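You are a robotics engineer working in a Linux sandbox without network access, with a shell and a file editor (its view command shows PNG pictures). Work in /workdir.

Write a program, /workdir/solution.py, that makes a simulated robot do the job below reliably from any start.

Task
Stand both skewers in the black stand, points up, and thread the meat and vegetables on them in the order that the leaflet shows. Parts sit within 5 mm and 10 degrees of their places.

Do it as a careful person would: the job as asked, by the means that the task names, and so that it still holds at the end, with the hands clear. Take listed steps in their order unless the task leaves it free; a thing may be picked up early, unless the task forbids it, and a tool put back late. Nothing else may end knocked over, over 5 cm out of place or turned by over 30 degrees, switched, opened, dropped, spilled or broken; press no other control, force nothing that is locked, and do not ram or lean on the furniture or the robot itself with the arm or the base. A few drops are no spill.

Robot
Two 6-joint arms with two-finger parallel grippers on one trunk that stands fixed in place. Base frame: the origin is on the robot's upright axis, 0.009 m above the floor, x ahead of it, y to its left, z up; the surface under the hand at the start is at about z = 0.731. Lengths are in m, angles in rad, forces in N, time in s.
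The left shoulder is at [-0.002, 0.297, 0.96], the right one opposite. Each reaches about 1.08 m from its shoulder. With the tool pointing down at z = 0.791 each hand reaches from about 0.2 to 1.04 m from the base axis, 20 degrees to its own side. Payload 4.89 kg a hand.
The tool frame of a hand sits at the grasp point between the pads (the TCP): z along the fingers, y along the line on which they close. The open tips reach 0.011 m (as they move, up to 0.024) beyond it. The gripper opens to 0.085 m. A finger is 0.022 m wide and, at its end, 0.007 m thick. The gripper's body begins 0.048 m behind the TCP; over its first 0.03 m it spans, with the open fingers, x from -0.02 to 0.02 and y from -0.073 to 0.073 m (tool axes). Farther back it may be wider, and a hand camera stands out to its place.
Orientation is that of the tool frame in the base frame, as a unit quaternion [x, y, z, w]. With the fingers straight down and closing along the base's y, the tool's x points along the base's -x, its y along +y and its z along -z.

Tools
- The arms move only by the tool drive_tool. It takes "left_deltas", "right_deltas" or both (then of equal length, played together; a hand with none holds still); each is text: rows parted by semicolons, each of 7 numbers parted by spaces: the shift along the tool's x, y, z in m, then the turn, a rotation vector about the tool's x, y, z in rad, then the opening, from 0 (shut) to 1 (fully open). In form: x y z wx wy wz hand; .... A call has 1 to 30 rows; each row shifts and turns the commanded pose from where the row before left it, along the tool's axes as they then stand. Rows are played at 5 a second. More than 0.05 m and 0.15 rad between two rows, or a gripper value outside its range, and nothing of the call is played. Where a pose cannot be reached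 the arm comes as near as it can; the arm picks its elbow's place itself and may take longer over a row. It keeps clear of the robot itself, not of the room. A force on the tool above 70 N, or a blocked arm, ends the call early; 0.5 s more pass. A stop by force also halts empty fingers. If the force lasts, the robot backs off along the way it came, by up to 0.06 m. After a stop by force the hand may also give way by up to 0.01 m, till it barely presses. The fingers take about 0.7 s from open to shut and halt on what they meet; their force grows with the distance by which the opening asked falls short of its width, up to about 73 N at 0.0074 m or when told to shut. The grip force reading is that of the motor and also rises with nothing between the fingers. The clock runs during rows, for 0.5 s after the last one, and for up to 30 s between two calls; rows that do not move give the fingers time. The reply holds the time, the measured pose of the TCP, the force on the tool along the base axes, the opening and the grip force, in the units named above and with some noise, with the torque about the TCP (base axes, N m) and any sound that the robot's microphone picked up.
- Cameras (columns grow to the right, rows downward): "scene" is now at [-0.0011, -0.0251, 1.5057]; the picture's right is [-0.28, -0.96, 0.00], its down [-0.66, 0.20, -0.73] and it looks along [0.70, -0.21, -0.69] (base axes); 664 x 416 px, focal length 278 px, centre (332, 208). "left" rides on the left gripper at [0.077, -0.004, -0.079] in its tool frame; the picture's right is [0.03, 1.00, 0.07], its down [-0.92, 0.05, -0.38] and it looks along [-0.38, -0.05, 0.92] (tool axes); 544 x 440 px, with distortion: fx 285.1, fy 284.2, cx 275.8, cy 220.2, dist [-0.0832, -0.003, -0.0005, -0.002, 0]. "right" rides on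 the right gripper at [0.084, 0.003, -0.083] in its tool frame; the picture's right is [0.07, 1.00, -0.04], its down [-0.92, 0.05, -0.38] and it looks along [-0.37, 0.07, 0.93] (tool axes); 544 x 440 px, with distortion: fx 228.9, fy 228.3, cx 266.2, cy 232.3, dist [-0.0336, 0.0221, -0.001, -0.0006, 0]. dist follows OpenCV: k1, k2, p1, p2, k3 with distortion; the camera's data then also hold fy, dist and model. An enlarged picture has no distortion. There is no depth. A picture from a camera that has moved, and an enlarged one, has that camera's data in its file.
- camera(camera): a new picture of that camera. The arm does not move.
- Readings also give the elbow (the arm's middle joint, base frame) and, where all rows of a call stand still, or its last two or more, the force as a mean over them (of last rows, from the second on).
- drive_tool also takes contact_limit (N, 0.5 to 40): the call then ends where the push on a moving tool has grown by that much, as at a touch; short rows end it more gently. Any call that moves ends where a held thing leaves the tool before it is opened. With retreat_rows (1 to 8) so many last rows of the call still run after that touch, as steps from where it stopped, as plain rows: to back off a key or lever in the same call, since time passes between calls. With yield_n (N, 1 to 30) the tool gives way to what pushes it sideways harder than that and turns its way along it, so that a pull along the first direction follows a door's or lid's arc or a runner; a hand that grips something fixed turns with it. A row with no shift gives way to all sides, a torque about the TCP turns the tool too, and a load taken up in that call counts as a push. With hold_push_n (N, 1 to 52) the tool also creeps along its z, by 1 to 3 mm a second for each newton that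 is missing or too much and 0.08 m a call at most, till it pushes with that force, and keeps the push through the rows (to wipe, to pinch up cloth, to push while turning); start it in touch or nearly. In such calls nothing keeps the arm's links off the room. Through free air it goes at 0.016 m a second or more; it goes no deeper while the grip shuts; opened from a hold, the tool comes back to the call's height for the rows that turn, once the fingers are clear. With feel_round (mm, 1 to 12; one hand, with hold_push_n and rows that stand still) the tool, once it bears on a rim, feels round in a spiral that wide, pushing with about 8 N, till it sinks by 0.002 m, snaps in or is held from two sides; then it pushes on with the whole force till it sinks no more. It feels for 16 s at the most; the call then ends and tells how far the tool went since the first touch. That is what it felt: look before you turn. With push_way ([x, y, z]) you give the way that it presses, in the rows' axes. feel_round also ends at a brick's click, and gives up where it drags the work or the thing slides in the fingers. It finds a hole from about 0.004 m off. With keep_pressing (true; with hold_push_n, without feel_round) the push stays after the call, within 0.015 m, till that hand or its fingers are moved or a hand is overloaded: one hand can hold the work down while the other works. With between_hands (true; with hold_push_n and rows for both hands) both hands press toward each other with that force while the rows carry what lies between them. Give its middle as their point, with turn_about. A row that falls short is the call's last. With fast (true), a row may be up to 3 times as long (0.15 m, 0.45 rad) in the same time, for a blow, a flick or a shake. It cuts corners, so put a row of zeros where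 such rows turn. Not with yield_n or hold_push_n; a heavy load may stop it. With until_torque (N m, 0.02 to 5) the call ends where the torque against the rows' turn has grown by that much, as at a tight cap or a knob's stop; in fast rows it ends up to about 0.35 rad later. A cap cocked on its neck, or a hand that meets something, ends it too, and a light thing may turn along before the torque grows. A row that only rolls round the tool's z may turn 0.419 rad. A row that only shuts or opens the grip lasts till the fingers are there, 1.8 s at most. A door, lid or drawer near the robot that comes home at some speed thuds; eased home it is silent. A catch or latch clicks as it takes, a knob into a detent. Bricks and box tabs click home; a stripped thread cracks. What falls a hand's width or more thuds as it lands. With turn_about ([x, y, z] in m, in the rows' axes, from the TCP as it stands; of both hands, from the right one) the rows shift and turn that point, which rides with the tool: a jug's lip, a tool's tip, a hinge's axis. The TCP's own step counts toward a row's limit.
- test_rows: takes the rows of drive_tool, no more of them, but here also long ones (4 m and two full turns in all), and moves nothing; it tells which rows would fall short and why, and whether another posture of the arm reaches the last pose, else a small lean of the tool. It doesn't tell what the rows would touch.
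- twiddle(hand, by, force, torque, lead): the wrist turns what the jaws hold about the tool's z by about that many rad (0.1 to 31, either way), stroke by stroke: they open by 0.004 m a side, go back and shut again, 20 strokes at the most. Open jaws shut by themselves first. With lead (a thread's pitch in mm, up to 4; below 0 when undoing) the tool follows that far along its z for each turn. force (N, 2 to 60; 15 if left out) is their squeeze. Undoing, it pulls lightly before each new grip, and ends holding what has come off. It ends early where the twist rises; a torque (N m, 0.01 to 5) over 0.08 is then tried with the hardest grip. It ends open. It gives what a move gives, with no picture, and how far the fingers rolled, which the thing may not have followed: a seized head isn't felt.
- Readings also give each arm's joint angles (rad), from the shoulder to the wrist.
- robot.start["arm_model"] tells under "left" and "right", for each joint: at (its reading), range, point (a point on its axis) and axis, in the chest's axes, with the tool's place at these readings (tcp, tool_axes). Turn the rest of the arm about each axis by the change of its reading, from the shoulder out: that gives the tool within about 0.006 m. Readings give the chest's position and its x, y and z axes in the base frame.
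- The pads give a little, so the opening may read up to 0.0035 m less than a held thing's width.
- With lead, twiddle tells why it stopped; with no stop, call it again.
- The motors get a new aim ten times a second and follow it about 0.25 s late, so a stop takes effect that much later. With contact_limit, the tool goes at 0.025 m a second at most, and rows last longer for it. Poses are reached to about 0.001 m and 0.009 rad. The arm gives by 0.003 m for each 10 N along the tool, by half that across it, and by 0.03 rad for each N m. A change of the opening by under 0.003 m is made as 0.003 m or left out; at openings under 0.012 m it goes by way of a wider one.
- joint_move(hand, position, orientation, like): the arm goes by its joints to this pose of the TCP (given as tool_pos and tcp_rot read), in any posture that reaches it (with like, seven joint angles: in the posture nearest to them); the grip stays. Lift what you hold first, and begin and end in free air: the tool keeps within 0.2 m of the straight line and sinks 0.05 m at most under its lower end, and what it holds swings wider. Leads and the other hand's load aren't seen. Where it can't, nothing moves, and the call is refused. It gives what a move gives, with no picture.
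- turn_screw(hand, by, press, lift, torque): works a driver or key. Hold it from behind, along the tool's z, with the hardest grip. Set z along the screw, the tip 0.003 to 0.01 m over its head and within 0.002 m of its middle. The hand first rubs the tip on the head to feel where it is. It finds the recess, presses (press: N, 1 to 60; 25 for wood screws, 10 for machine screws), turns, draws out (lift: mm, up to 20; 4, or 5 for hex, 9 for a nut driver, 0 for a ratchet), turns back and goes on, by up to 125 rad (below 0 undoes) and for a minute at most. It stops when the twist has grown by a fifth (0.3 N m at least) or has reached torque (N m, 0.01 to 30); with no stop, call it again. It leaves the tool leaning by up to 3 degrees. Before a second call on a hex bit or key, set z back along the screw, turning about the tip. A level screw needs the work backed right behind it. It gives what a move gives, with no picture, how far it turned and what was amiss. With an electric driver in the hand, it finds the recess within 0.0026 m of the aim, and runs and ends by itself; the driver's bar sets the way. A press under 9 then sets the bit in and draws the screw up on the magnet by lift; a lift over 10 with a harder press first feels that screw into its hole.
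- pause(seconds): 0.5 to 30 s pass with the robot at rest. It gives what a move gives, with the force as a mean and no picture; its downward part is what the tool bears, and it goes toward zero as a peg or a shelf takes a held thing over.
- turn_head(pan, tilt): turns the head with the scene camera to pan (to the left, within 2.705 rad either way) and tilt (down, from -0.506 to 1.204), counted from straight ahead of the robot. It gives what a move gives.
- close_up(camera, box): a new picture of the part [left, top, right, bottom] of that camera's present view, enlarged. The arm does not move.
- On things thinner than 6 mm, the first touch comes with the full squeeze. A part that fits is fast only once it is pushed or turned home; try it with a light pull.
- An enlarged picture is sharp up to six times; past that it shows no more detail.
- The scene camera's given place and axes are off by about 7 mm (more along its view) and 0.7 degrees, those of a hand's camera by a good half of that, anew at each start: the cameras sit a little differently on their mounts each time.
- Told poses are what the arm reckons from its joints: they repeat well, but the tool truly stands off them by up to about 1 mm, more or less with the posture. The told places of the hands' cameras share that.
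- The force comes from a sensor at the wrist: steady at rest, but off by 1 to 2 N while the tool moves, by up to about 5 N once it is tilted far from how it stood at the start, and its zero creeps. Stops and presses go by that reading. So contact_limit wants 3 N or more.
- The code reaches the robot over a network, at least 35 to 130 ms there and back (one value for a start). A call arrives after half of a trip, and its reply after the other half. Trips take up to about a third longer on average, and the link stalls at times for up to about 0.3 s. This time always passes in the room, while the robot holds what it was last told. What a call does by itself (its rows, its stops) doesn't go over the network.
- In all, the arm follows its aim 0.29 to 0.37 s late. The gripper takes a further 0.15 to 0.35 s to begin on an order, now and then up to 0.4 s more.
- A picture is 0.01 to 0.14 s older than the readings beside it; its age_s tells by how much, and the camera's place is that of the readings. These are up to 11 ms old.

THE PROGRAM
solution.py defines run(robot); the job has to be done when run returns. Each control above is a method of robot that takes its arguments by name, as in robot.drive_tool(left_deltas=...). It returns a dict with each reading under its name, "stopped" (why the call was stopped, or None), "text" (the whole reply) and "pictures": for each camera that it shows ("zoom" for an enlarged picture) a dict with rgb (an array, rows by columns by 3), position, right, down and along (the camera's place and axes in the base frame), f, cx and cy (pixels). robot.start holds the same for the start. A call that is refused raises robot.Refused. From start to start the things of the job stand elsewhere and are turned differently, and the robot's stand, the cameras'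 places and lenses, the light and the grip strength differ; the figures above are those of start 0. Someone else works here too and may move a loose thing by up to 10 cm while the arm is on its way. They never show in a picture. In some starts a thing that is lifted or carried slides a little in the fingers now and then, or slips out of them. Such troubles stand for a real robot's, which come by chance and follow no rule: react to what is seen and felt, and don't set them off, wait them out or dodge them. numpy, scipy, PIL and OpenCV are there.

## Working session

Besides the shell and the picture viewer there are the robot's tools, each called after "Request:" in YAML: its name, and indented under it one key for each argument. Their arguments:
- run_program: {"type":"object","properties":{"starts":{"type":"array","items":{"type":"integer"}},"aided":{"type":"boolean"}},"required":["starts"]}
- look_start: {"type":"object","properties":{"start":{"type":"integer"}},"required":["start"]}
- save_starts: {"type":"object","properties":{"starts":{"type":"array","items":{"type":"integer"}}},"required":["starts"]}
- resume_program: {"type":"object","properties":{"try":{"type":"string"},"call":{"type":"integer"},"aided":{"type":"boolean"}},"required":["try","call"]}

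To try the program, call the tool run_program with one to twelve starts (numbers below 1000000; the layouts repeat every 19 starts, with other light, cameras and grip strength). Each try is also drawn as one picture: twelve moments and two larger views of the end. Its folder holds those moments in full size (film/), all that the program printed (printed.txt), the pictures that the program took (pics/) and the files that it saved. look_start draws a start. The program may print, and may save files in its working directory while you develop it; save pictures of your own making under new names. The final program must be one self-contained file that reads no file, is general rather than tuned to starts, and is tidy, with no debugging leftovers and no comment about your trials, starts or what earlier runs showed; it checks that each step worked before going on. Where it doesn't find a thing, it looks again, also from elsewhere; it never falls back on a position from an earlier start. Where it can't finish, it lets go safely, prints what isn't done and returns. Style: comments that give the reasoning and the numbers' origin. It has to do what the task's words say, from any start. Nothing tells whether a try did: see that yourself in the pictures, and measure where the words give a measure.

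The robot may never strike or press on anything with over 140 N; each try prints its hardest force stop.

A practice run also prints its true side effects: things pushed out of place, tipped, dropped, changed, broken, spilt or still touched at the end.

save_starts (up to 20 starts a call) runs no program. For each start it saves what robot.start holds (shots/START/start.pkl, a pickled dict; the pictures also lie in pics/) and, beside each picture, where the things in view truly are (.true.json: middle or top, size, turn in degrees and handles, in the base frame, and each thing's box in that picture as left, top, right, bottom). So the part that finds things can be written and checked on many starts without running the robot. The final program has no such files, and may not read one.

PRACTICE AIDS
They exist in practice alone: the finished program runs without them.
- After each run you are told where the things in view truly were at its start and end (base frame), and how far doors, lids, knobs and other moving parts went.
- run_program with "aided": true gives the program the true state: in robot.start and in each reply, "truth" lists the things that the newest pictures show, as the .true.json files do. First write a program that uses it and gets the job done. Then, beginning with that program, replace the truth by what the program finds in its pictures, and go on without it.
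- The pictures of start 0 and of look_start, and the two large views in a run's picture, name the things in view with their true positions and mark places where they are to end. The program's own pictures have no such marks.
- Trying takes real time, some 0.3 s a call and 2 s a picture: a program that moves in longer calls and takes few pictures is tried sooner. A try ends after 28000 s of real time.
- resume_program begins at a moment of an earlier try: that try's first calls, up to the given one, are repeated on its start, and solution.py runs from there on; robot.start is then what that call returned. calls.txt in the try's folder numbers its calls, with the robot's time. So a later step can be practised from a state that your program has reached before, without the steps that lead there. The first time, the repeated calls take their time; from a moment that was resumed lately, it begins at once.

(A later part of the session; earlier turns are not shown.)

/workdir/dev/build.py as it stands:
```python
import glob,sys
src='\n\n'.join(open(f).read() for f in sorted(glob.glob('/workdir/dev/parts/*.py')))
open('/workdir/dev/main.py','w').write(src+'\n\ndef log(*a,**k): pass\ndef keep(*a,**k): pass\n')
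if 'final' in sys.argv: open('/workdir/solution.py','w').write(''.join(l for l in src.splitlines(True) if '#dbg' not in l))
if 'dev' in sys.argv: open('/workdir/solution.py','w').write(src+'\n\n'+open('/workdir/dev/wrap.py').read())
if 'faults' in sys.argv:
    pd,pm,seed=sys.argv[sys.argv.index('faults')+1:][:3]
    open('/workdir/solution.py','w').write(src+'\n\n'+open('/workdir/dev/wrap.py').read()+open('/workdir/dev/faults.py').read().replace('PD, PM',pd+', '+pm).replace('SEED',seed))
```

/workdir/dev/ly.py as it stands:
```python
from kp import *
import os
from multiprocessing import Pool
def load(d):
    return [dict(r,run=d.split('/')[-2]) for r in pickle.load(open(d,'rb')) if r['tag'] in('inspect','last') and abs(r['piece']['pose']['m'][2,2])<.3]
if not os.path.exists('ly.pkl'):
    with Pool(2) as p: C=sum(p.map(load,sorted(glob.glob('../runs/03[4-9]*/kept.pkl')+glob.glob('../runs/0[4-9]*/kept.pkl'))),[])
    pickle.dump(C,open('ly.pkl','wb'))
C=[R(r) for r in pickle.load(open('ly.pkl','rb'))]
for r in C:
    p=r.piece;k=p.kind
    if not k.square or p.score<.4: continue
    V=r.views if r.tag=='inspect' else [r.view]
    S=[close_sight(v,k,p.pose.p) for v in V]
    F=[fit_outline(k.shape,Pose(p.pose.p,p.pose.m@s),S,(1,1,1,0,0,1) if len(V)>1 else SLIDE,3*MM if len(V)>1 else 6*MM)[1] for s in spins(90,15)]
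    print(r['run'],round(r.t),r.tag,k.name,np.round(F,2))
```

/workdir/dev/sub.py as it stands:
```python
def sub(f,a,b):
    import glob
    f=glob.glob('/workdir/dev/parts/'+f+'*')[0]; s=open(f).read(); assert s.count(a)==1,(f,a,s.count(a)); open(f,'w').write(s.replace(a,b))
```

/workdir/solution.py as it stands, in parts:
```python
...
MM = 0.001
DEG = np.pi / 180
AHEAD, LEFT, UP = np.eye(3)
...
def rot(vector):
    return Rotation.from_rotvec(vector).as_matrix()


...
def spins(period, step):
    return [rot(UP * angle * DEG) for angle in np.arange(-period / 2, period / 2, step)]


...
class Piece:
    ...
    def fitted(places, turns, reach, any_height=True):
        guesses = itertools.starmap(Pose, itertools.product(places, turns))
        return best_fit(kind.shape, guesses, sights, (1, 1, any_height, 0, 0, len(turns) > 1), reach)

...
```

View /workdir/tmp/a.png

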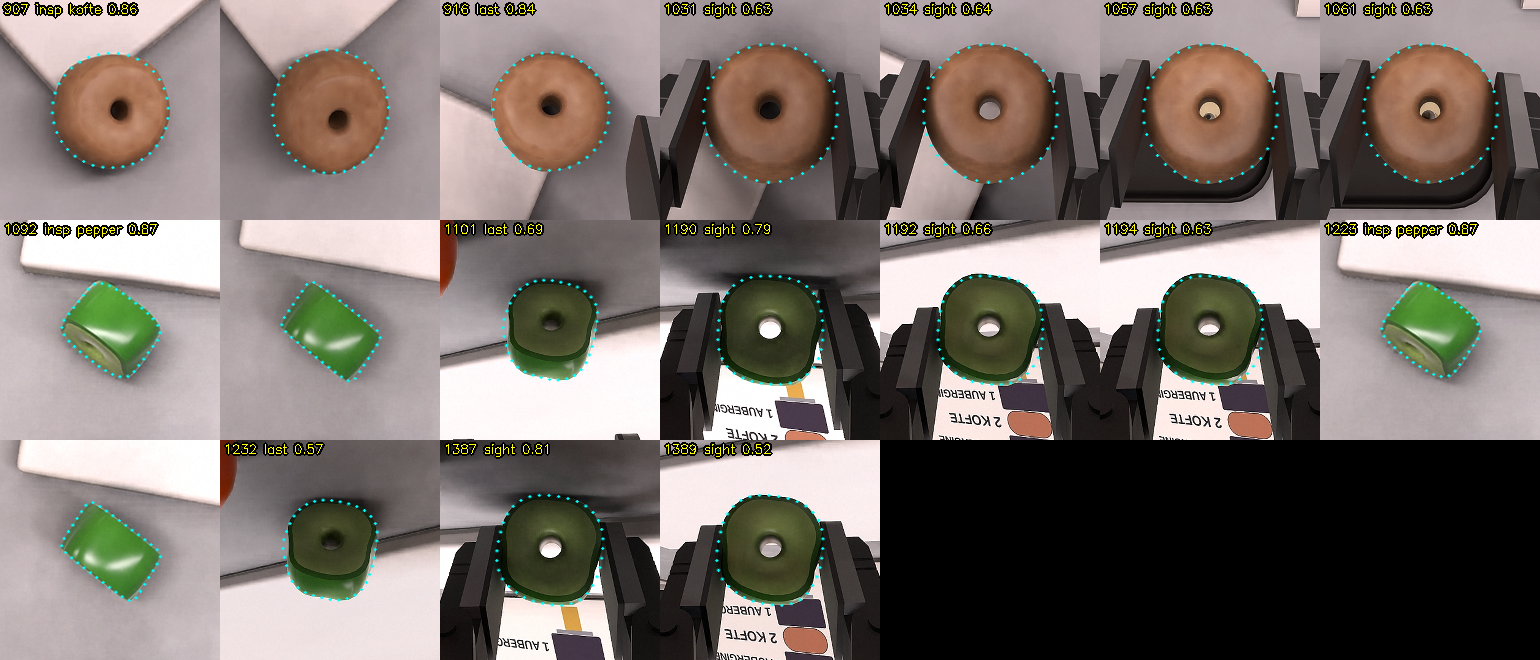

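```bash
cd /workdir/dev; rm ly.pkl; sed -i 's/spins(90,15)/spins(90,22.5)/; s/if not k.square or p.score<.4: continue/if not k.square or p.score<.4 or r.tag!="inspect": continue/' ly.py; python ly.py; cat yw.py | head -30; cat fin.py
```

```text
034_start106 604 inspect pepper [0.62 0.67 0.83 0.8 ]
034_start106 672 inspect pepper [0.62 0.66 0.83 0.8 ]
034_start106 820 inspect pepper [0.6  0.64 0.81 0.78]
034_start106 964 inspect pepper [0.59 0.64 0.8  0.77]
034_start106 1109 inspect pepper [0.59 0.65 0.81 0.77]
034_start106 1249 inspect pepper [0.69 0.74 0.78 0.83]
034_start106 1366 inspect pepper [0.58 0.64 0.81 0.76]
034_start106 1521 inspect pepper [0.58 0.64 0.8  0.76]
034_start201 604 inspect pepper [0.6  0.66 0.81 0.8 ]
034_start201 722 inspect pepper [0.62 0.66 0.81 0.79]
034_start201 910 inspect pepper [0.6  0.65 0.81 0.78]
036_start106 640 inspect pepper [0.62 0.67 0.82 0.8 ]
036_start315 737 inspect pepper [0.63 0.68 0.79 0.8 ]
039_start106 769 inspect pepper [0.61 0.67 0.8  0.79]
040_start407 1404 inspect lamb [0.73 0.68 0.89 0.71]
040_start411 1284 inspect pepper [0.67 0.71 0.73 0.68]
045_start505 1029 inspect pepper [0.63 0.65 0.76 0.77]
046_start524 964 inspect pepper [0.62 0.61 0.55 0.68]
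046_start524 1000 inspect pepper [0.62 0.61 0.57 0.69]
046_start524 1110 inspect pepper [0.62 0.6  0.6  0.68]
046_start524 1258 inspect pepper [0.58 0.64 0.79 0.78]
046_start524 1504 inspect pepper [0.59 0.64 0.81 0.77]
047_start600 1092 inspect pepper [0.65 0.83 0.87 0.69]
047_start600 1223 inspect pepper [0.65 0.82 0.87 0.69]
048_start619 1021 inspect pepper [0.6  0.77 0.83 0.64]
from kp import *
from pl1 import arms
import os,main
if not os.path.exists('yw.pkl'):
    C=[];seen=set()
    for d in sorted(glob.glob('../runs/03[569]*')+glob.glob('../runs/040*')):
        n=int(d.split('start')[1])
        if n%19 in seen: continue
        seen.add(n%19)
        for r in pickle.load(open(d+'/kept.pkl','rb')):
            if r['tag']=='survey': T=r['table']
            if r['tag']=='inspect' and r['piece']['score']>.45 and len(T['stacks'])==2: C.append(dict(run=n,table=T,piece=r['piece']))
    pickle.dump(C,open('yw.pkl','wb'))
C=[R(r) for r in pickle.load(open('yw.pkl','rb'))]
last=None;t0=time.time()
for r in C:
    p=r.table.settled(r.piece)
    if not p.kind.square: continue
    if r['run']!=last: print(); print(r['run'],end=' '); last=r['run']
    h=best_hold(r.table,arms,p,0)
    if not h: print('[detour]',end=' '); continue
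    g=upright_grip(h.pose,p.pose); w=way_onto_skewer(r.table,h,0,p.kind,g); n=bearing(r.table.plates[STAND].m[:,0])
    y=((bearing((w.pose@g).m[:,0])-n)/DEG+45)%90-45; hd=(bearing(w.pose.axis)-n)/DEG
    print('[%s %s yaw%4.0f head%4.0f c%3.0f%s]'%(p.kind.name[0],h.arm.name[0],y,hd,h.cost,' W' if w.winding!=h.winding else '  '),end=' ')
print(time.time()-t0)
import pickle,glob,sys,numpy as np
from main import *
for d in sorted(glob.glob('../runs/'+sys.argv[1]+'/trace.pkl')):
    tr=pickle.load(open(d,'rb')); T=max([r['truth'] for r in tr[-8:] if r.get('truth')],key=len,default=None)
    if not T: print(d[8:20],'no truth'); continue
    S=next(t for t in T if 'stand' in t['name']); P=Pose(np.array(S['centre'])-.018*UP,rot(UP*(S['yaw']%180-90)*DEG)); s=d[8:20]
    for side in SIDES:
        so=P(SOCKETS[side]); L=sorted([t for t in T if apart(t['centre'],so)<.02 and 'skewer' not in t['name']],key=lambda t:t['centre'][2]); z=so[2]+GUARD[1]; E=[]
        ok=len(L)==5 and all(k.name in t['name'] for k,t in zip(RECIPES[side],L))
        for k,t in zip(RECIPES[side],L): E.append((apart(t['centre'],so)/MM,(t['centre'][2]-z-k.height/2)/MM,min(t['tilt'],180-t['tilt']))); z+=k.height
        s+=' | %s xy %.1f z %.1f tilt %d'%('ok' if ok else 'BAD%d'%len(L),*np.abs(E or [[0,0,0]]).max(0))
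        if side==0: s+=' yaw '+str([int((t['yaw']-S['yaw']+45)%90-45) for t in L[1:4]])
    print(s)
```

```bash
cd /workdir/dev; cat > e4.py <<'E'
from sub import sub
sub('50','''        pose, fit = fitted([lying.p], [lying.m @ roll for roll in spins(90, 10)], 3 * MM)  # it may stand on a corner
''','''        rolls = [lying.m @ rot(UP * degrees * DEG) for degrees in (0, -30, 30)]  # it may stand on a corner
        pose, fit = fitted([lying.p], rolls, 3 * MM)
''')
E
python e4.py; python build.py dev; sed -i 's/spins(90,22.5)/spins(120,30)[1:]/' ly.py; python ly.py | awk '{print $1,$2,$5,$6,$7}' | paste - - -; cp -r parts parts_ctx12a; python build.py final; cd ..; awk 'length>120' solution.py; grep -n "log(\|keep(\|dbg\|truth" solution.py; python -m pyflakes solution.py 2>&1 | head; python -c "import solution"; wc solution.py
```

```text
034_start106 604 [0.62 0.83 0.72]	034_start106 672 [0.63 0.83 0.72]	034_start106 820 [0.6 0.81 0.69]
034_start106 964 [0.59 0.8 0.68]	034_start106 1109 [0.6 0.81 0.68]	034_start106 1249 [0.71 0.78 0.78]
034_start106 1366 [0.6 0.81 0.67]	034_start106 1521 [0.59 0.8 0.67]	034_start201 604 [0.6 0.81 0.72]
034_start201 722 [0.61 0.81 0.72]	034_start201 910 [0.6 0.81 0.7	036_start106 640 [0.63 0.82 0.71]
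036_start315 737 [0.63 0.79 0.73]	039_start106 769 [0.62 0.8 0.71]	040_start407 1404 [0.68 0.89 0.7
040_start411 1284 [0.67 0.73 0.67]	045_start505 1029 [0.62 0.76 0.73]	046_start524 964 [0.61 0.55 0.68]
046_start524 1000 [0.61 0.57 0.69]	046_start524 1110 [0.61 0.6 0.68]	046_start524 1258 [0.59 0.79 0.69]
046_start524 1504 [0.59 0.81 0.69]	047_start600 1092 [0.76 0.87 0.64]	047_start600 1223 [0.77 0.87 0.64]
048_start619 1021 [0.72 0.83 0.59]		
python3.13: No module named pyflakes
 1699 11229 86832 solution.py
```

```bash
cd /workdir; cp solution.py dev/final_12a.py
```

```text
(no output)
```

Request:
run_program:
  starts: [700,701,702,703,704,705,706,707,708,709,710,711]

```text
start 700: the program ran to its end; ended at 1670 s after 1220 calls; force stops 0; side effects: none; picture: runs/049_start700/film.png
truly, at the start (base frame, m): skewer stand middle [0.911, -0.069, 0.76], turned -74.0 degrees; steel skewer middle [0.716, -0.135, 0.769], turned -141.0 degrees; steel skewer middle [0.769, -0.096, 0.769], turned -147.0 degrees; red onion round middle [0.714, -0.287, 0.75], turned 34.0 degrees; lamb cube middle [0.661, 0.046, 0.756], turned 55.0 degrees; green pepper chunk middle [0.808, 0.153, 0.762], turned -138.0 degrees; lamb cube middle [0.848, -0.379, 0.766], turned -75.0 degrees; small tomato middle [1.026, -0.436, 0.758], turned -103.0 degrees; aubergine round middle [0.691, -0.372, 0.755], turned 19.0 degrees; kofte ball middle [0.73, 0.074, 0.759], turned -83.0 degrees; aubergine round middle [0.905, -0.517, 0.765], turned -45.0 degrees; kofte ball middle [0.789, 0.226, 0.764], turned -151.0 degrees; small tomato middle [0.75, -0.551, 0.758], turned 41.0 degrees; meat board middle [0.812, 0.184, 0.747], turned -93.0 degrees; skewer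 rest middle [0.731, -0.088, 0.757], turned -63.0 degrees; vegetable board middle [0.893, -0.398, 0.747], turned -81.0 degrees
truly, at the end (base frame, m): skewer stand middle [0.912, -0.069, 0.76], turned -74.0 degrees; steel skewer middle [0.897, -0.016, 0.864], turned 75.0 degrees; steel skewer middle [0.927, -0.122, 0.864], turned 68.0 degrees; red onion round middle [0.895, -0.017, 0.821], turned 55.0 degrees; lamb cube middle [0.897, -0.017, 0.891], turned 19.0 degrees; green pepper chunk middle [0.897, -0.017, 0.867], turned -166.0 degrees; lamb cube middle [0.898, -0.016, 0.843], turned -68.0 degrees; small tomato middle [0.927, -0.122, 0.929], turned -87.0 degrees; aubergine round middle [0.927, -0.122, 0.826], turned 36.0 degrees; kofte ball middle [0.927, -0.122, 0.901], turned -27.0 degrees; aubergine round middle [0.928, -0.121, 0.876], turned -19.0 degrees; kofte ball middle [0.928, -0.122, 0.851], turned -175.0 degrees; small tomato middle [0.897, -0.016, 0.921], turned 82.0 degrees

start 701: the program ran to its end; ended at 1810 s after 1310 calls; force stops 0; side effects: none; picture: runs/049_start701/film.png
truly, at the start (base frame, m): skewer stand middle [0.888, -0.199, 0.752], turned 96.0 degrees; steel skewer middle [0.689, -0.135, 0.761], turned -172.0 degrees; steel skewer middle [0.74, -0.141, 0.761], turned -178.0 degrees; red onion round middle [0.91, -0.541, 0.752], turned -160.0 degrees; lamb cube middle [0.734, -0.428, 0.758], turned 47.0 degrees; green pepper chunk middle [0.954, 0.062, 0.754], turned -147.0 degrees; lamb cube middle [0.869, 0.11, 0.758], turned -105.0 degrees; small tomato middle [0.913, -0.398, 0.752], turned -155.0 degrees; aubergine round middle [0.777, -0.64, 0.757], turned -19.0 degrees; kofte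 ball middle [0.663, 0.044, 0.746], turned 164.0 degrees; aubergine round middle [0.66, -0.417, 0.747], turned 39.0 degrees; kofte ball middle [0.889, -0.023, 0.746], turned -3.0 degrees; small tomato middle [0.627, -0.297, 0.75], turned -131.0 degrees; vegetable board middle [0.825, -0.5, 0.739], turned -77.0 degrees; skewer rest middle [0.711, -0.115, 0.749], turned -93.0 degrees; meat board middle [0.875, 0.109, 0.739], turned -78.0 degrees
truly, at the end (base frame, m): skewer stand middle [0.888, -0.199, 0.752], turned 96.0 degrees; steel skewer middle [0.883, -0.144, 0.856], turned 71.0 degrees; steel skewer middle [0.894, -0.253, 0.856], turned 64.0 degrees; red onion round middle [0.883, -0.145, 0.813], turned -128.0 degrees; lamb cube middle [0.883, -0.144, 0.883], turned 96.0 degrees; green pepper chunk middle [0.884, -0.144, 0.859], turned -175.0 degrees; lamb cube middle [0.883, -0.144, 0.835], turned -83.0 degrees; small tomato middle [0.893, -0.254, 0.921], turned -154.0 degrees; aubergine round middle [0.894, -0.252, 0.868], turned 12.0 degrees; kofte ball middle [0.896, -0.253, 0.843], turned 135.0 degrees; aubergine round middle [0.894, -0.254, 0.818], turned 51.0 degrees; kofte ball middle [0.895, -0.253, 0.893], turned 34.0 degrees; small tomato middle [0.883, -0.145, 0.913], turned -121.0 degrees

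start 702: the program ran to its end; ended at 1950 s after 1479 calls; force stops 0; side effects: none; picture: runs/049_start702/film.png
truly, at the start (base frame, m): skewer stand middle [0.876, -0.257, 0.753], turned -85.0 degrees; steel skewer middle [0.704, -0.252, 0.762], turned 180.0 degrees; steel skewer middle [0.764, -0.257, 0.762], turned 180.0 degrees; red onion round middle [0.946, -0.704, 0.743], turned 77.0 degrees; lamb cube middle [0.67, -0.015, 0.749], turned 124.0 degrees; green pepper chunk middle [0.992, -0.368, 0.745], turned -9.0 degrees; lamb cube middle [0.772, 0.123, 0.749], turned 170.0 degrees; small tomato middle [0.714, -0.761, 0.751], turned -43.0 degrees; aubergine round middle [0.812, -0.432, 0.758], turned 46.0 degrees; kofte ball middle [0.811, -0.018, 0.757], turned 169.0 degrees; kofte ball middle [0.706, -0.085, 0.747], turned -27.0 degrees; small tomato middle [0.841, -0.5, 0.761], turned 65.0 degrees; skewer rest middle [0.736, -0.23, 0.75], turned -96.0 degrees; vegetable board middle [0.794, -0.555, 0.74], turned -73.0 degrees
truly, at the end (base frame, m): skewer stand middle [0.876, -0.257, 0.753], turned -85.0 degrees; steel skewer middle [0.881, -0.312, 0.857], turned 60.0 degrees; steel skewer middle [0.872, -0.202, 0.857], turned 67.0 degrees; red onion round middle [0.873, -0.201, 0.814], turned 116.0 degrees; lamb cube middle [0.872, -0.202, 0.836], turned 103.0 degrees; green pepper chunk middle [0.872, -0.202, 0.86], turned 5.0 degrees; lamb cube middle [0.872, -0.201, 0.884], turned -177.0 degrees; small tomato middle [0.872, -0.201, 0.914], turned 8.0 degrees; aubergine round middle [0.88, -0.311, 0.819], turned 51.0 degrees; kofte ball middle [0.882, -0.313, 0.894], turned 144.0 degrees; aubergine round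 middle [0.881, -0.31, 0.869], turned -4.0 degrees; kofte ball middle [0.882, -0.311, 0.844], turned -82.0 degrees; small tomato middle [0.881, -0.312, 0.922], turned 80.0 degrees

start 703: the program ran to its end; ended at 1765 s after 1248 calls; force stops 0; side effects: none; picture: runs/049_start703/film.png
truly, at the start (base frame, m): skewer stand middle [0.874, -0.188, 0.749], turned -102.0 degrees; steel skewer middle [0.685, -0.169, 0.758], turned 172.0 degrees; steel skewer middle [0.748, -0.176, 0.758], turned -176.0 degrees; red onion round middle [0.916, -0.496, 0.739], turned 24.0 degrees; lamb cube middle [0.781, 0.137, 0.745], turned -162.0 degrees; green pepper chunk middle [0.723, -0.564, 0.751], turned -19.0 degrees; lamb cube middle [0.681, -0.01, 0.745], turned 63.0 degrees; small tomato middle [0.927, -0.651, 0.747], turned -102.0 degrees; aubergine round middle [0.695, -0.513, 0.754], turned -8.0 degrees; kofte ball middle [0.828, -0.004, 0.753], turned 148.0 degrees; aubergine round middle [0.757, -0.352, 0.754], turned 172.0 degrees; kofte ball middle [0.932, -0.028, 0.749], turned -121.0 degrees; small tomato middle [0.919, -0.581, 0.747], turned 91.0 degrees; vegetable board middle [0.765, -0.457, 0.736], turned -99.0 degrees
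truly, at the end (base frame, m): skewer stand middle [0.874, -0.188, 0.749], turned -102.0 degrees; steel skewer middle [0.862, -0.242, 0.853], turned 64.0 degrees; steel skewer middle [0.885, -0.134, 0.853], turned 71.0 degrees; red onion round middle [0.885, -0.135, 0.81], turned 36.0 degrees; lamb cube middle [0.886, -0.134, 0.88], turned 167.0 degrees; green pepper chunk middle [0.885, -0.135, 0.856], turned -103.0 degrees; lamb cube middle [0.886, -0.134, 0.832], turned 78.0 degrees; small tomato middle [0.886, -0.134, 0.91], turned -39.0 degrees; aubergine round middle [0.862, -0.242, 0.865], turned 15.0 degrees; kofte ball middle [0.861, -0.242, 0.84], turned 130.0 degrees; aubergine round middle [0.863, -0.242, 0.815], turned 174.0 degrees; kofte ball middle [0.862, -0.241, 0.89], turned -86.0 degrees; small tomato middle [0.863, -0.241, 0.918], turned 113.0 degrees

start 704: the program ran to its end; ended at 1885 s after 1395 calls; force stops 0; side effects: none; picture: runs/049_start704/film.png
truly, at the start (base frame, m): skewer stand middle [0.883, -0.041, 0.764], turned 120.0 degrees; steel skewer middle [0.684, -0.044, 0.773], turned -170.0 degrees; steel skewer middle [0.744, -0.039, 0.773], turned -170.0 degrees; red onion round middle [0.92, -0.233, 0.764], turned -29.0 degrees; lamb cube middle [0.655, 0.18, 0.76], turned -22.0 degrees; green pepper chunk middle [1.027, -0.303, 0.756], turned -73.0 degrees; lamb cube middle [0.788, 0.126, 0.76], turned 77.0 degrees; small tomato middle [0.625, -0.119, 0.762], turned -141.0 degrees; aubergine round middle [0.707, -0.299, 0.759], turned -110.0 degrees; kofte ball middle [0.6, 0.043, 0.758], turned 141.0 degrees; aubergine round middle [0.935, -0.397, 0.769], turned -13.0 degrees; kofte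 ball middle [0.626, 0.262, 0.758], turned -142.0 degrees; small tomato middle [0.82, -0.431, 0.772], turned 3.0 degrees; skewer rest middle [0.712, -0.017, 0.761], turned -85.0 degrees; meat board middle [0.826, 0.25, 0.751], turned -85.0 degrees
truly, at the end (base frame, m): skewer stand middle [0.883, -0.041, 0.764], turned 121.0 degrees; steel skewer middle [0.911, -0.089, 0.868], turned 69.0 degrees; steel skewer middle [0.855, 0.006, 0.868], turned 80.0 degrees; red onion round middle [0.856, 0.006, 0.825], turned -13.0 degrees; lamb cube middle [0.855, 0.007, 0.847], turned -59.0 degrees; green pepper chunk middle [0.855, 0.006, 0.871], turned -59.0 degrees; lamb cube middle [0.854, 0.006, 0.895], turned 32.0 degrees; small tomato middle [0.856, 0.007, 0.925], turned -146.0 degrees; aubergine round middle [0.911, -0.089, 0.83], turned -94.0 degrees; kofte ball middle [0.913, -0.089, 0.905], turned 127.0 degrees; aubergine round middle [0.912, -0.088, 0.88], turned -28.0 degrees; kofte ball middle [0.911, -0.089, 0.855], turned -167.0 degrees; small tomato middle [0.912, -0.088, 0.933], turned 29.0 degrees

start 705: the program ran to its end; ended at 1863 s after 1240 calls; force stops 0; side effects: none; picture: runs/049_start705/film.png
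truly, at the start (base frame, m): 
truly, at the end (base frame, m): skewer stand middle [0.844, -0.159, 0.75], turned -79.0 degrees; steel skewer middle [0.855, -0.213, 0.854], turned 65.0 degrees; steel skewer middle [0.833, -0.106, 0.854], turned 72.0 degrees; red onion round middle [0.833, -0.107, 0.811], turned 177.0 degrees; lamb cube middle [0.834, -0.105, 0.88], turned 105.0 degrees; green pepper chunk middle [0.833, -0.105, 0.856], turned -169.0 degrees; lamb cube middle [0.834, -0.106, 0.833], turned 103.0 degrees; small tomato middle [0.855, -0.213, 0.919], turned -109.0 degrees; aubergine round middle [0.855, -0.213, 0.866], turned 120.0 degrees; kofte ball middle [0.855, -0.212, 0.891], turned -22.0 degrees; aubergine round middle [0.854, -0.214, 0.816], turned 115.0 degrees; kofte ball middle [0.855, -0.214, 0.841], turned 4.0 degrees; small tomato middle [0.833, -0.105, 0.91], turned -14.0 degrees

start 706: the program ran to its end; ended at 2278 s after 1709 calls; force stops 0; side effects: none; picture: runs/049_start706/film.png
truly, at the start (base frame, m): skewer stand middle [0.846, -0.235, 0.752], turned -91.0 degrees; steel skewer middle [0.615, -0.226, 0.761], turned 176.0 degrees; steel skewer middle [0.68, -0.218, 0.761], turned -171.0 degrees; red onion round middle [0.754, -0.715, 0.742], turned -170.0 degrees; lamb cube middle [0.708, 0.039, 0.758], turned 9.0 degrees; green pepper chunk middle [0.597, -0.38, 0.744], turned -124.0 degrees; lamb cube middle [0.796, -0.488, 0.758], turned -58.0 degrees; small tomato middle [0.674, -0.488, 0.75], turned -59.0 degrees; aubergine round middle [0.899, -0.535, 0.757], turned 100.0 degrees; kofte ball middle [0.904, -0.051, 0.746], turned -50.0 degrees; aubergine round middle [0.82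, -0.402, 0.757], turned 178.0 degrees; kofte ball middle [0.985, 0.135, 0.746], turned 6.0 degrees; small tomato middle [0.695, -0.015, 0.76], turned 25.0 degrees; meat board middle [0.729, 0.033, 0.739], turned -79.0 degrees; skewer rest middle [0.648, -0.195, 0.749], turned -86.0 degrees; vegetable board middle [0.834, -0.51, 0.739], turned -83.0 degrees
truly, at the end (base frame, m): skewer stand middle [0.846, -0.235, 0.752], turned -91.0 degrees; steel skewer middle [0.847, -0.18, 0.856], turned 68.0 degrees; steel skewer middle [0.844, -0.29, 0.856], turned 61.0 degrees; red onion round middle [0.847, -0.179, 0.813], turned -132.0 degrees; lamb cube middle [0.847, -0.179, 0.835], turned 2.0 degrees; green pepper chunk middle [0.848, -0.18, 0.859], turned -92.0 degrees; lamb cube middle [0.847, -0.18, 0.883], turned -5.0 degrees; small tomato middle [0.847, -0.179, 0.913], turned -30.0 degrees; aubergine round middle [0.845, -0.289, 0.868], turned 123.0 degrees; kofte ball middle [0.844, -0.291, 0.843], turned -66.0 degrees; aubergine round middle [0.843, -0.29, 0.818], turned -169.0 degrees; kofte ball middle [0.845, -0.29, 0.893], turned -25.0 degrees; small tomato middle [0.844, -0.29, 0.921], turned 9.0 degrees

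start 707: the program ran to its end; ended at 2264 s after 1629 calls; force stops 0; side effects: none; picture: runs/049_start707/film.png
truly, at the start (base frame, m): skewer stand middle [0.855, -0.288, 0.754], turned -103.0 degrees; steel skewer middle [0.648, -0.26, 0.763], turned 170.0 degrees; steel skewer middle [0.695, -0.294, 0.763], turned 159.0 degrees; red onion round middle [0.662, -0.607, 0.744], turned -80.0 degrees; lamb cube middle [0.91, -0.082, 0.76], turned -3.0 degrees; green pepper chunk middle [0.888, -0.679, 0.756], turned -94.0 degrees; lamb cube middle [0.825, -0.08, 0.76], turned 134.0 degrees; small tomato middle [0.837, -0.52, 0.762], turned 141.0 degrees; aubergine round middle [0.92, -0.576, 0.759], turned -17.0 degrees; kofte ball middle [0.78, -0.019, 0.758], turned 29.0 degrees; aubergine round middle [0.732, -0.526, 0.749], turned -8.0 degrees; kofte ball middle [0.961, 0.026, 0.748], turned 89.0 degrees; small tomato middle [0.622, -0.541, 0.752], turned -8.0 degrees; meat board middle [0.814, -0.035, 0.741], turned -77.0 degrees; skewer rest middle [0.679, -0.258, 0.751], turned -116.0 degrees
truly, at the end (base frame, m): skewer stand middle [0.855, -0.289, 0.754], turned -104.0 degrees; steel skewer middle [0.842, -0.342, 0.858], turned 58.0 degrees; steel skewer middle [0.868, -0.235, 0.858], turned 65.0 degrees; red onion round middle [0.868, -0.234, 0.815], turned -50.0 degrees; lamb cube middle [0.869, -0.235, 0.885], turned -13.0 degrees; green pepper chunk middle [0.868, -0.236, 0.861], turned -12.0 degrees; lamb cube middle [0.867, -0.236, 0.837], turned 169.0 degrees; small tomato middle [0.843, -0.343, 0.923], turned 158.0 degrees; aubergine round middle [0.842, -0.341, 0.87], turned -6.0 degrees; kofte ball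 middle [0.843, -0.342, 0.895], turned 26.0 degrees; aubergine round middle [0.842, -0.343, 0.82], turned 8.0 degrees; kofte ball middle [0.841, -0.341, 0.845], turned 70.0 degrees; small tomato middle [0.869, -0.236, 0.915], turned 13.0 degrees

start 708: the program ran to its end; ended at 1892 s after 1314 calls; force stops 0; side effects: none; picture: runs/049_start708/film.png
truly, at the start (base frame, m): skewer stand middle [0.894, -0.078, 0.75], turned -85.0 degrees; steel skewer middle [0.655, -0.106, 0.759], turned 174.0 degrees; steel skewer middle [0.713, -0.118, 0.759], turned 174.0 degrees; red onion round middle [0.753, -0.331, 0.75], turned 161.0 degrees; lamb cube middle [0.92, 0.081, 0.75], turned -19.0 degrees; green pepper chunk middle [0.916, -0.232, 0.742], turned 17.0 degrees; lamb cube middle [0.833, 0.235, 0.756], turned 179.0 degrees; small tomato middle [0.861, -0.574, 0.748], turned 75.0 degrees; aubergine round middle [0.998, -0.393, 0.745], turned 154.0 degrees; kofte ball middle [0.676, 0.061, 0.744], turned 158.0 degrees; aubergine round middle [0.712, -0.42, 0.745], turned -101.0 degrees; kofte ball middle [0.93, 0.297, 0.744], turned -80.0 degrees; small tomato middle [0.881, -0.456, 0.758], turned -32.0 degrees; skewer rest middle [0.689, -0.088, 0.747], turned -101.0 degrees; meat board middle [0.82, 0.173, 0.737], turned -95.0 degrees; vegetable board middle [0.838, -0.385, 0.737], turned -74.0 degrees
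truly, at the end (base frame, m): skewer stand middle [0.894, -0.078, 0.75], turned -85.0 degrees; steel skewer middle [0.89, -0.023, 0.854], turned 73.0 degrees; steel skewer middle [0.899, -0.133, 0.854], turned 72.0 degrees; red onion round middle [0.891, -0.023, 0.81], turned -179.0 degrees; lamb cube middle [0.89, -0.024, 0.88], turned 2.0 degrees; green pepper chunk middle [0.89, -0.022, 0.856], turned 6.0 degrees; lamb cube middle [0.891, -0.022, 0.832], turned -175.0 degrees; small tomato middle [0.891, -0.023, 0.91], turned 115.0 degrees; aubergine round middle [0.899, -0.133, 0.815], turned 179.0 degrees; kofte ball middle [0.9, -0.133, 0.89], turned 143.0 degrees; aubergine round middle [0.9, -0.133, 0.865], turned -76.0 degrees; kofte ball middle [0.9, -0.133, 0.84], turned -101.0 degrees; small tomato middle [0.9, -0.133, 0.918], turned -8.0 degrees

start 709: the program ran to its end; ended at 2167 s after 1695 calls; force stops 0; side effects: none; picture: runs/049_start709/film.png
truly, at the start (base frame, m): skewer stand middle [0.887, -0.127, 0.749], turned 70.0 degrees; steel skewer middle [0.652, -0.164, 0.758], turned 173.0 degrees; steel skewer middle [0.722, -0.178, 0.758], turned 172.0 degrees; red onion round middle [0.781, 0.172, 0.749], turned -88.0 degrees; lamb cube middle [0.979, 0.101, 0.745], turned -101.0 degrees; green pepper chunk middle [0.881, -0.501, 0.751], turned 100.0 degrees; lamb cube middle [0.819, 0.269, 0.745], turned -121.0 degrees; small tomato middle [0.9, -0.648, 0.747], turned -126.0 degrees; aubergine round middle [0.692, -0.64, 0.744], turned 128.0 degrees; kofte ball middle [0.766, -0.403, 0.753], turned -108.0 degrees; aubergine round middle [0.635, -0.334, 0.744], turned 83.0 degrees; kofte ball middle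 [0.71, 0.022, 0.743], turned -178.0 degrees; small tomato middle [0.959, -0.353, 0.747], turned 165.0 degrees; vegetable board middle [0.812, -0.454, 0.736], turned -97.0 degrees; skewer rest middle [0.687, -0.147, 0.746], turned -103.0 degrees
truly, at the end (base frame, m): skewer stand middle [0.887, -0.127, 0.749], turned 70.0 degrees; steel skewer middle [0.868, -0.178, 0.853], turned 68.0 degrees; steel skewer middle [0.905, -0.075, 0.853], turned 76.0 degrees; red onion round middle [0.906, -0.074, 0.81], turned -123.0 degrees; lamb cube middle [0.905, -0.075, 0.831], turned -114.0 degrees; green pepper chunk middle [0.906, -0.074, 0.855], turned 162.0 degrees; lamb cube middle [0.905, -0.075, 0.879], turned 163.0 degrees; small tomato middle [0.906, -0.075, 0.909], turned -111.0 degrees; aubergine round middle [0.868, -0.177, 0.815], turned 154.0 degrees; kofte ball middle [0.867, -0.178, 0.839], turned -102.0 degrees; aubergine round middle [0.867, -0.178, 0.864], turned 79.0 degrees; kofte ball middle [0.869, -0.178, 0.889], turned 158.0 degrees; small tomato middle [0.869, -0.178, 0.917], turned 161.0 degrees

start 710: the program ran to its end; ended at 1876 s after 1332 calls; force stops 0; side effects: none; picture: runs/049_start710/film.png
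truly, at the start (base frame, m): skewer stand middle [0.935, -0.131, 0.752], turned -98.0 degrees; steel skewer middle [0.68, -0.128, 0.761], turned -160.0 degrees; steel skewer middle [0.738, -0.137, 0.761], turned 180.0 degrees; red onion round middle [0.736, -0.519, 0.742], turned -67.0 degrees; lamb cube middle [0.933, -0.506, 0.758], turned 81.0 degrees; green pepper chunk middle [0.81, -0.223, 0.744], turned 171.0 degrees; lamb cube middle [0.9, 0.233, 0.758], turned -85.0 degrees; small tomato middle [0.733, -0.369, 0.75], turned -119.0 degrees; aubergine round middle [0.919, -0.608, 0.747], turned -46.0 degrees; kofte ball middle [0.769, 0.028, 0.746], turned -150.0 degrees; aubergine round middle [0.85, -0.404, 0.757], turned 18.0 degrees; kofte ball middle [0.72, 0.107, 0.746], turned 42.0 degrees; small tomato middle [0.823, 0.146, 0.76], turned -29.0 degrees; skewer rest middle [0.704, -0.11, 0.749], turned -88.0 degrees; meat board middle [0.903, 0.155, 0.739], turned -87.0 degrees
truly, at the end (base frame, m): skewer stand middle [0.935, -0.131, 0.752], turned -98.0 degrees; steel skewer middle [0.943, -0.077, 0.856], turned 65.0 degrees; steel skewer middle [0.926, -0.186, 0.856], turned 68.0 degrees; red onion round middle [0.944, -0.078, 0.813], turned -41.0 degrees; lamb cube middle [0.942, -0.077, 0.835], turned 174.0 degrees; green pepper chunk middle [0.942, -0.077, 0.858], turned 170.0 degrees; lamb cube middle [0.943, -0.077, 0.882], turned -97.0 degrees; small tomato middle [0.943, -0.077, 0.912], turned -104.0 degrees; aubergine round middle [0.927, -0.186, 0.868], turned -19.0 degrees; kofte ball middle [0.928, -0.186, 0.843], turned -164.0 degrees; aubergine round middle [0.925, -0.186, 0.818], turned 34.0 degrees; kofte ball middle [0.927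, -0.187, 0.893], turned 18.0 degrees; small tomato middle [0.927, -0.185, 0.921], turned -52.0 degrees

start 711: the program ran to its end; ended at 1758 s after 1309 calls; force stops 0; side effects: none; picture: runs/049_start711/film.png
truly, at the start (base frame, m): skewer stand middle [0.857, -0.078, 0.753], turned -88.0 degrees; steel skewer middle [0.689, -0.081, 0.762], turned -175.0 degrees; steel skewer middle [0.752, -0.091, 0.762], turned -173.0 degrees; red onion round middle [0.972, -0.409, 0.743], turned 29.0 degrees; lamb cube middle [0.718, 0.202, 0.749], turned 71.0 degrees; green pepper chunk middle [0.949, -0.206, 0.745], turned -110.0 degrees; lamb cube middle [0.665, 0.1, 0.749], turned -39.0 degrees; small tomato middle [0.656, -0.284, 0.751], turned 116.0 degrees; aubergine round middle [0.86, -0.56, 0.758], turned -149.0 degrees; kofte ball middle [0.888, 0.26, 0.757], turned -100.0 degrees; aubergine round middle [0.832, -0.369, 0.758], turned 94.0 degrees; kofte ball middle [0.831, 0.333, 0.747], turned -19.0 degrees; small tomato middle [0.762, -0.321, 0.761], turned 19.0 degrees; vegetable board middle [0.809, -0.435, 0.74], turned -95.0 degrees; skewer rest middle [0.713, -0.059, 0.75], turned -94.0 degrees; meat board middle [0.891, 0.179, 0.74], turned -90.0 degrees
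truly, at the end (base frame, m): skewer stand middle [0.857, -0.078, 0.753], turned -88.0 degrees; steel skewer middle [0.855, -0.023, 0.857], turned 78.0 degrees; steel skewer middle [0.859, -0.133, 0.857], turned 67.0 degrees; red onion round middle [0.856, -0.023, 0.814], turned 65.0 degrees; lamb cube middle [0.856, -0.023, 0.884], turned 94.0 degrees; green pepper chunk middle [0.856, -0.023, 0.86], turned -87.0 degrees; lamb cube middle [0.856, -0.024, 0.836], turned -87.0 degrees; small tomato middle [0.856, -0.023, 0.914], turned 133.0 degrees; aubergine round middle [0.859, -0.133, 0.869], turned -117.0 degrees; kofte ball middle [0.86, -0.133, 0.844], turned -113.0 degrees; aubergine round middle [0.858, -0.132, 0.819], turned 146.0 degrees; kofte ball middle [0.86, -0.133, 0.894], turned -32.0 degrees; small tomato middle [0.859, -0.133, 0.922], turned 32.0 degrees
```

```bash
cd /workdir; cat runs/049_*/printed.txt | head -20; ls runs/049_start701/film
```

```text
00_0s.png
01_48s.png
02_98s.png
03_169s.png
04_269s.png
05_412s.png
06_661s.png
07_817s.png
08_1011s.png
09_1249s.png
10_1536s.png
11_1810s.png
```

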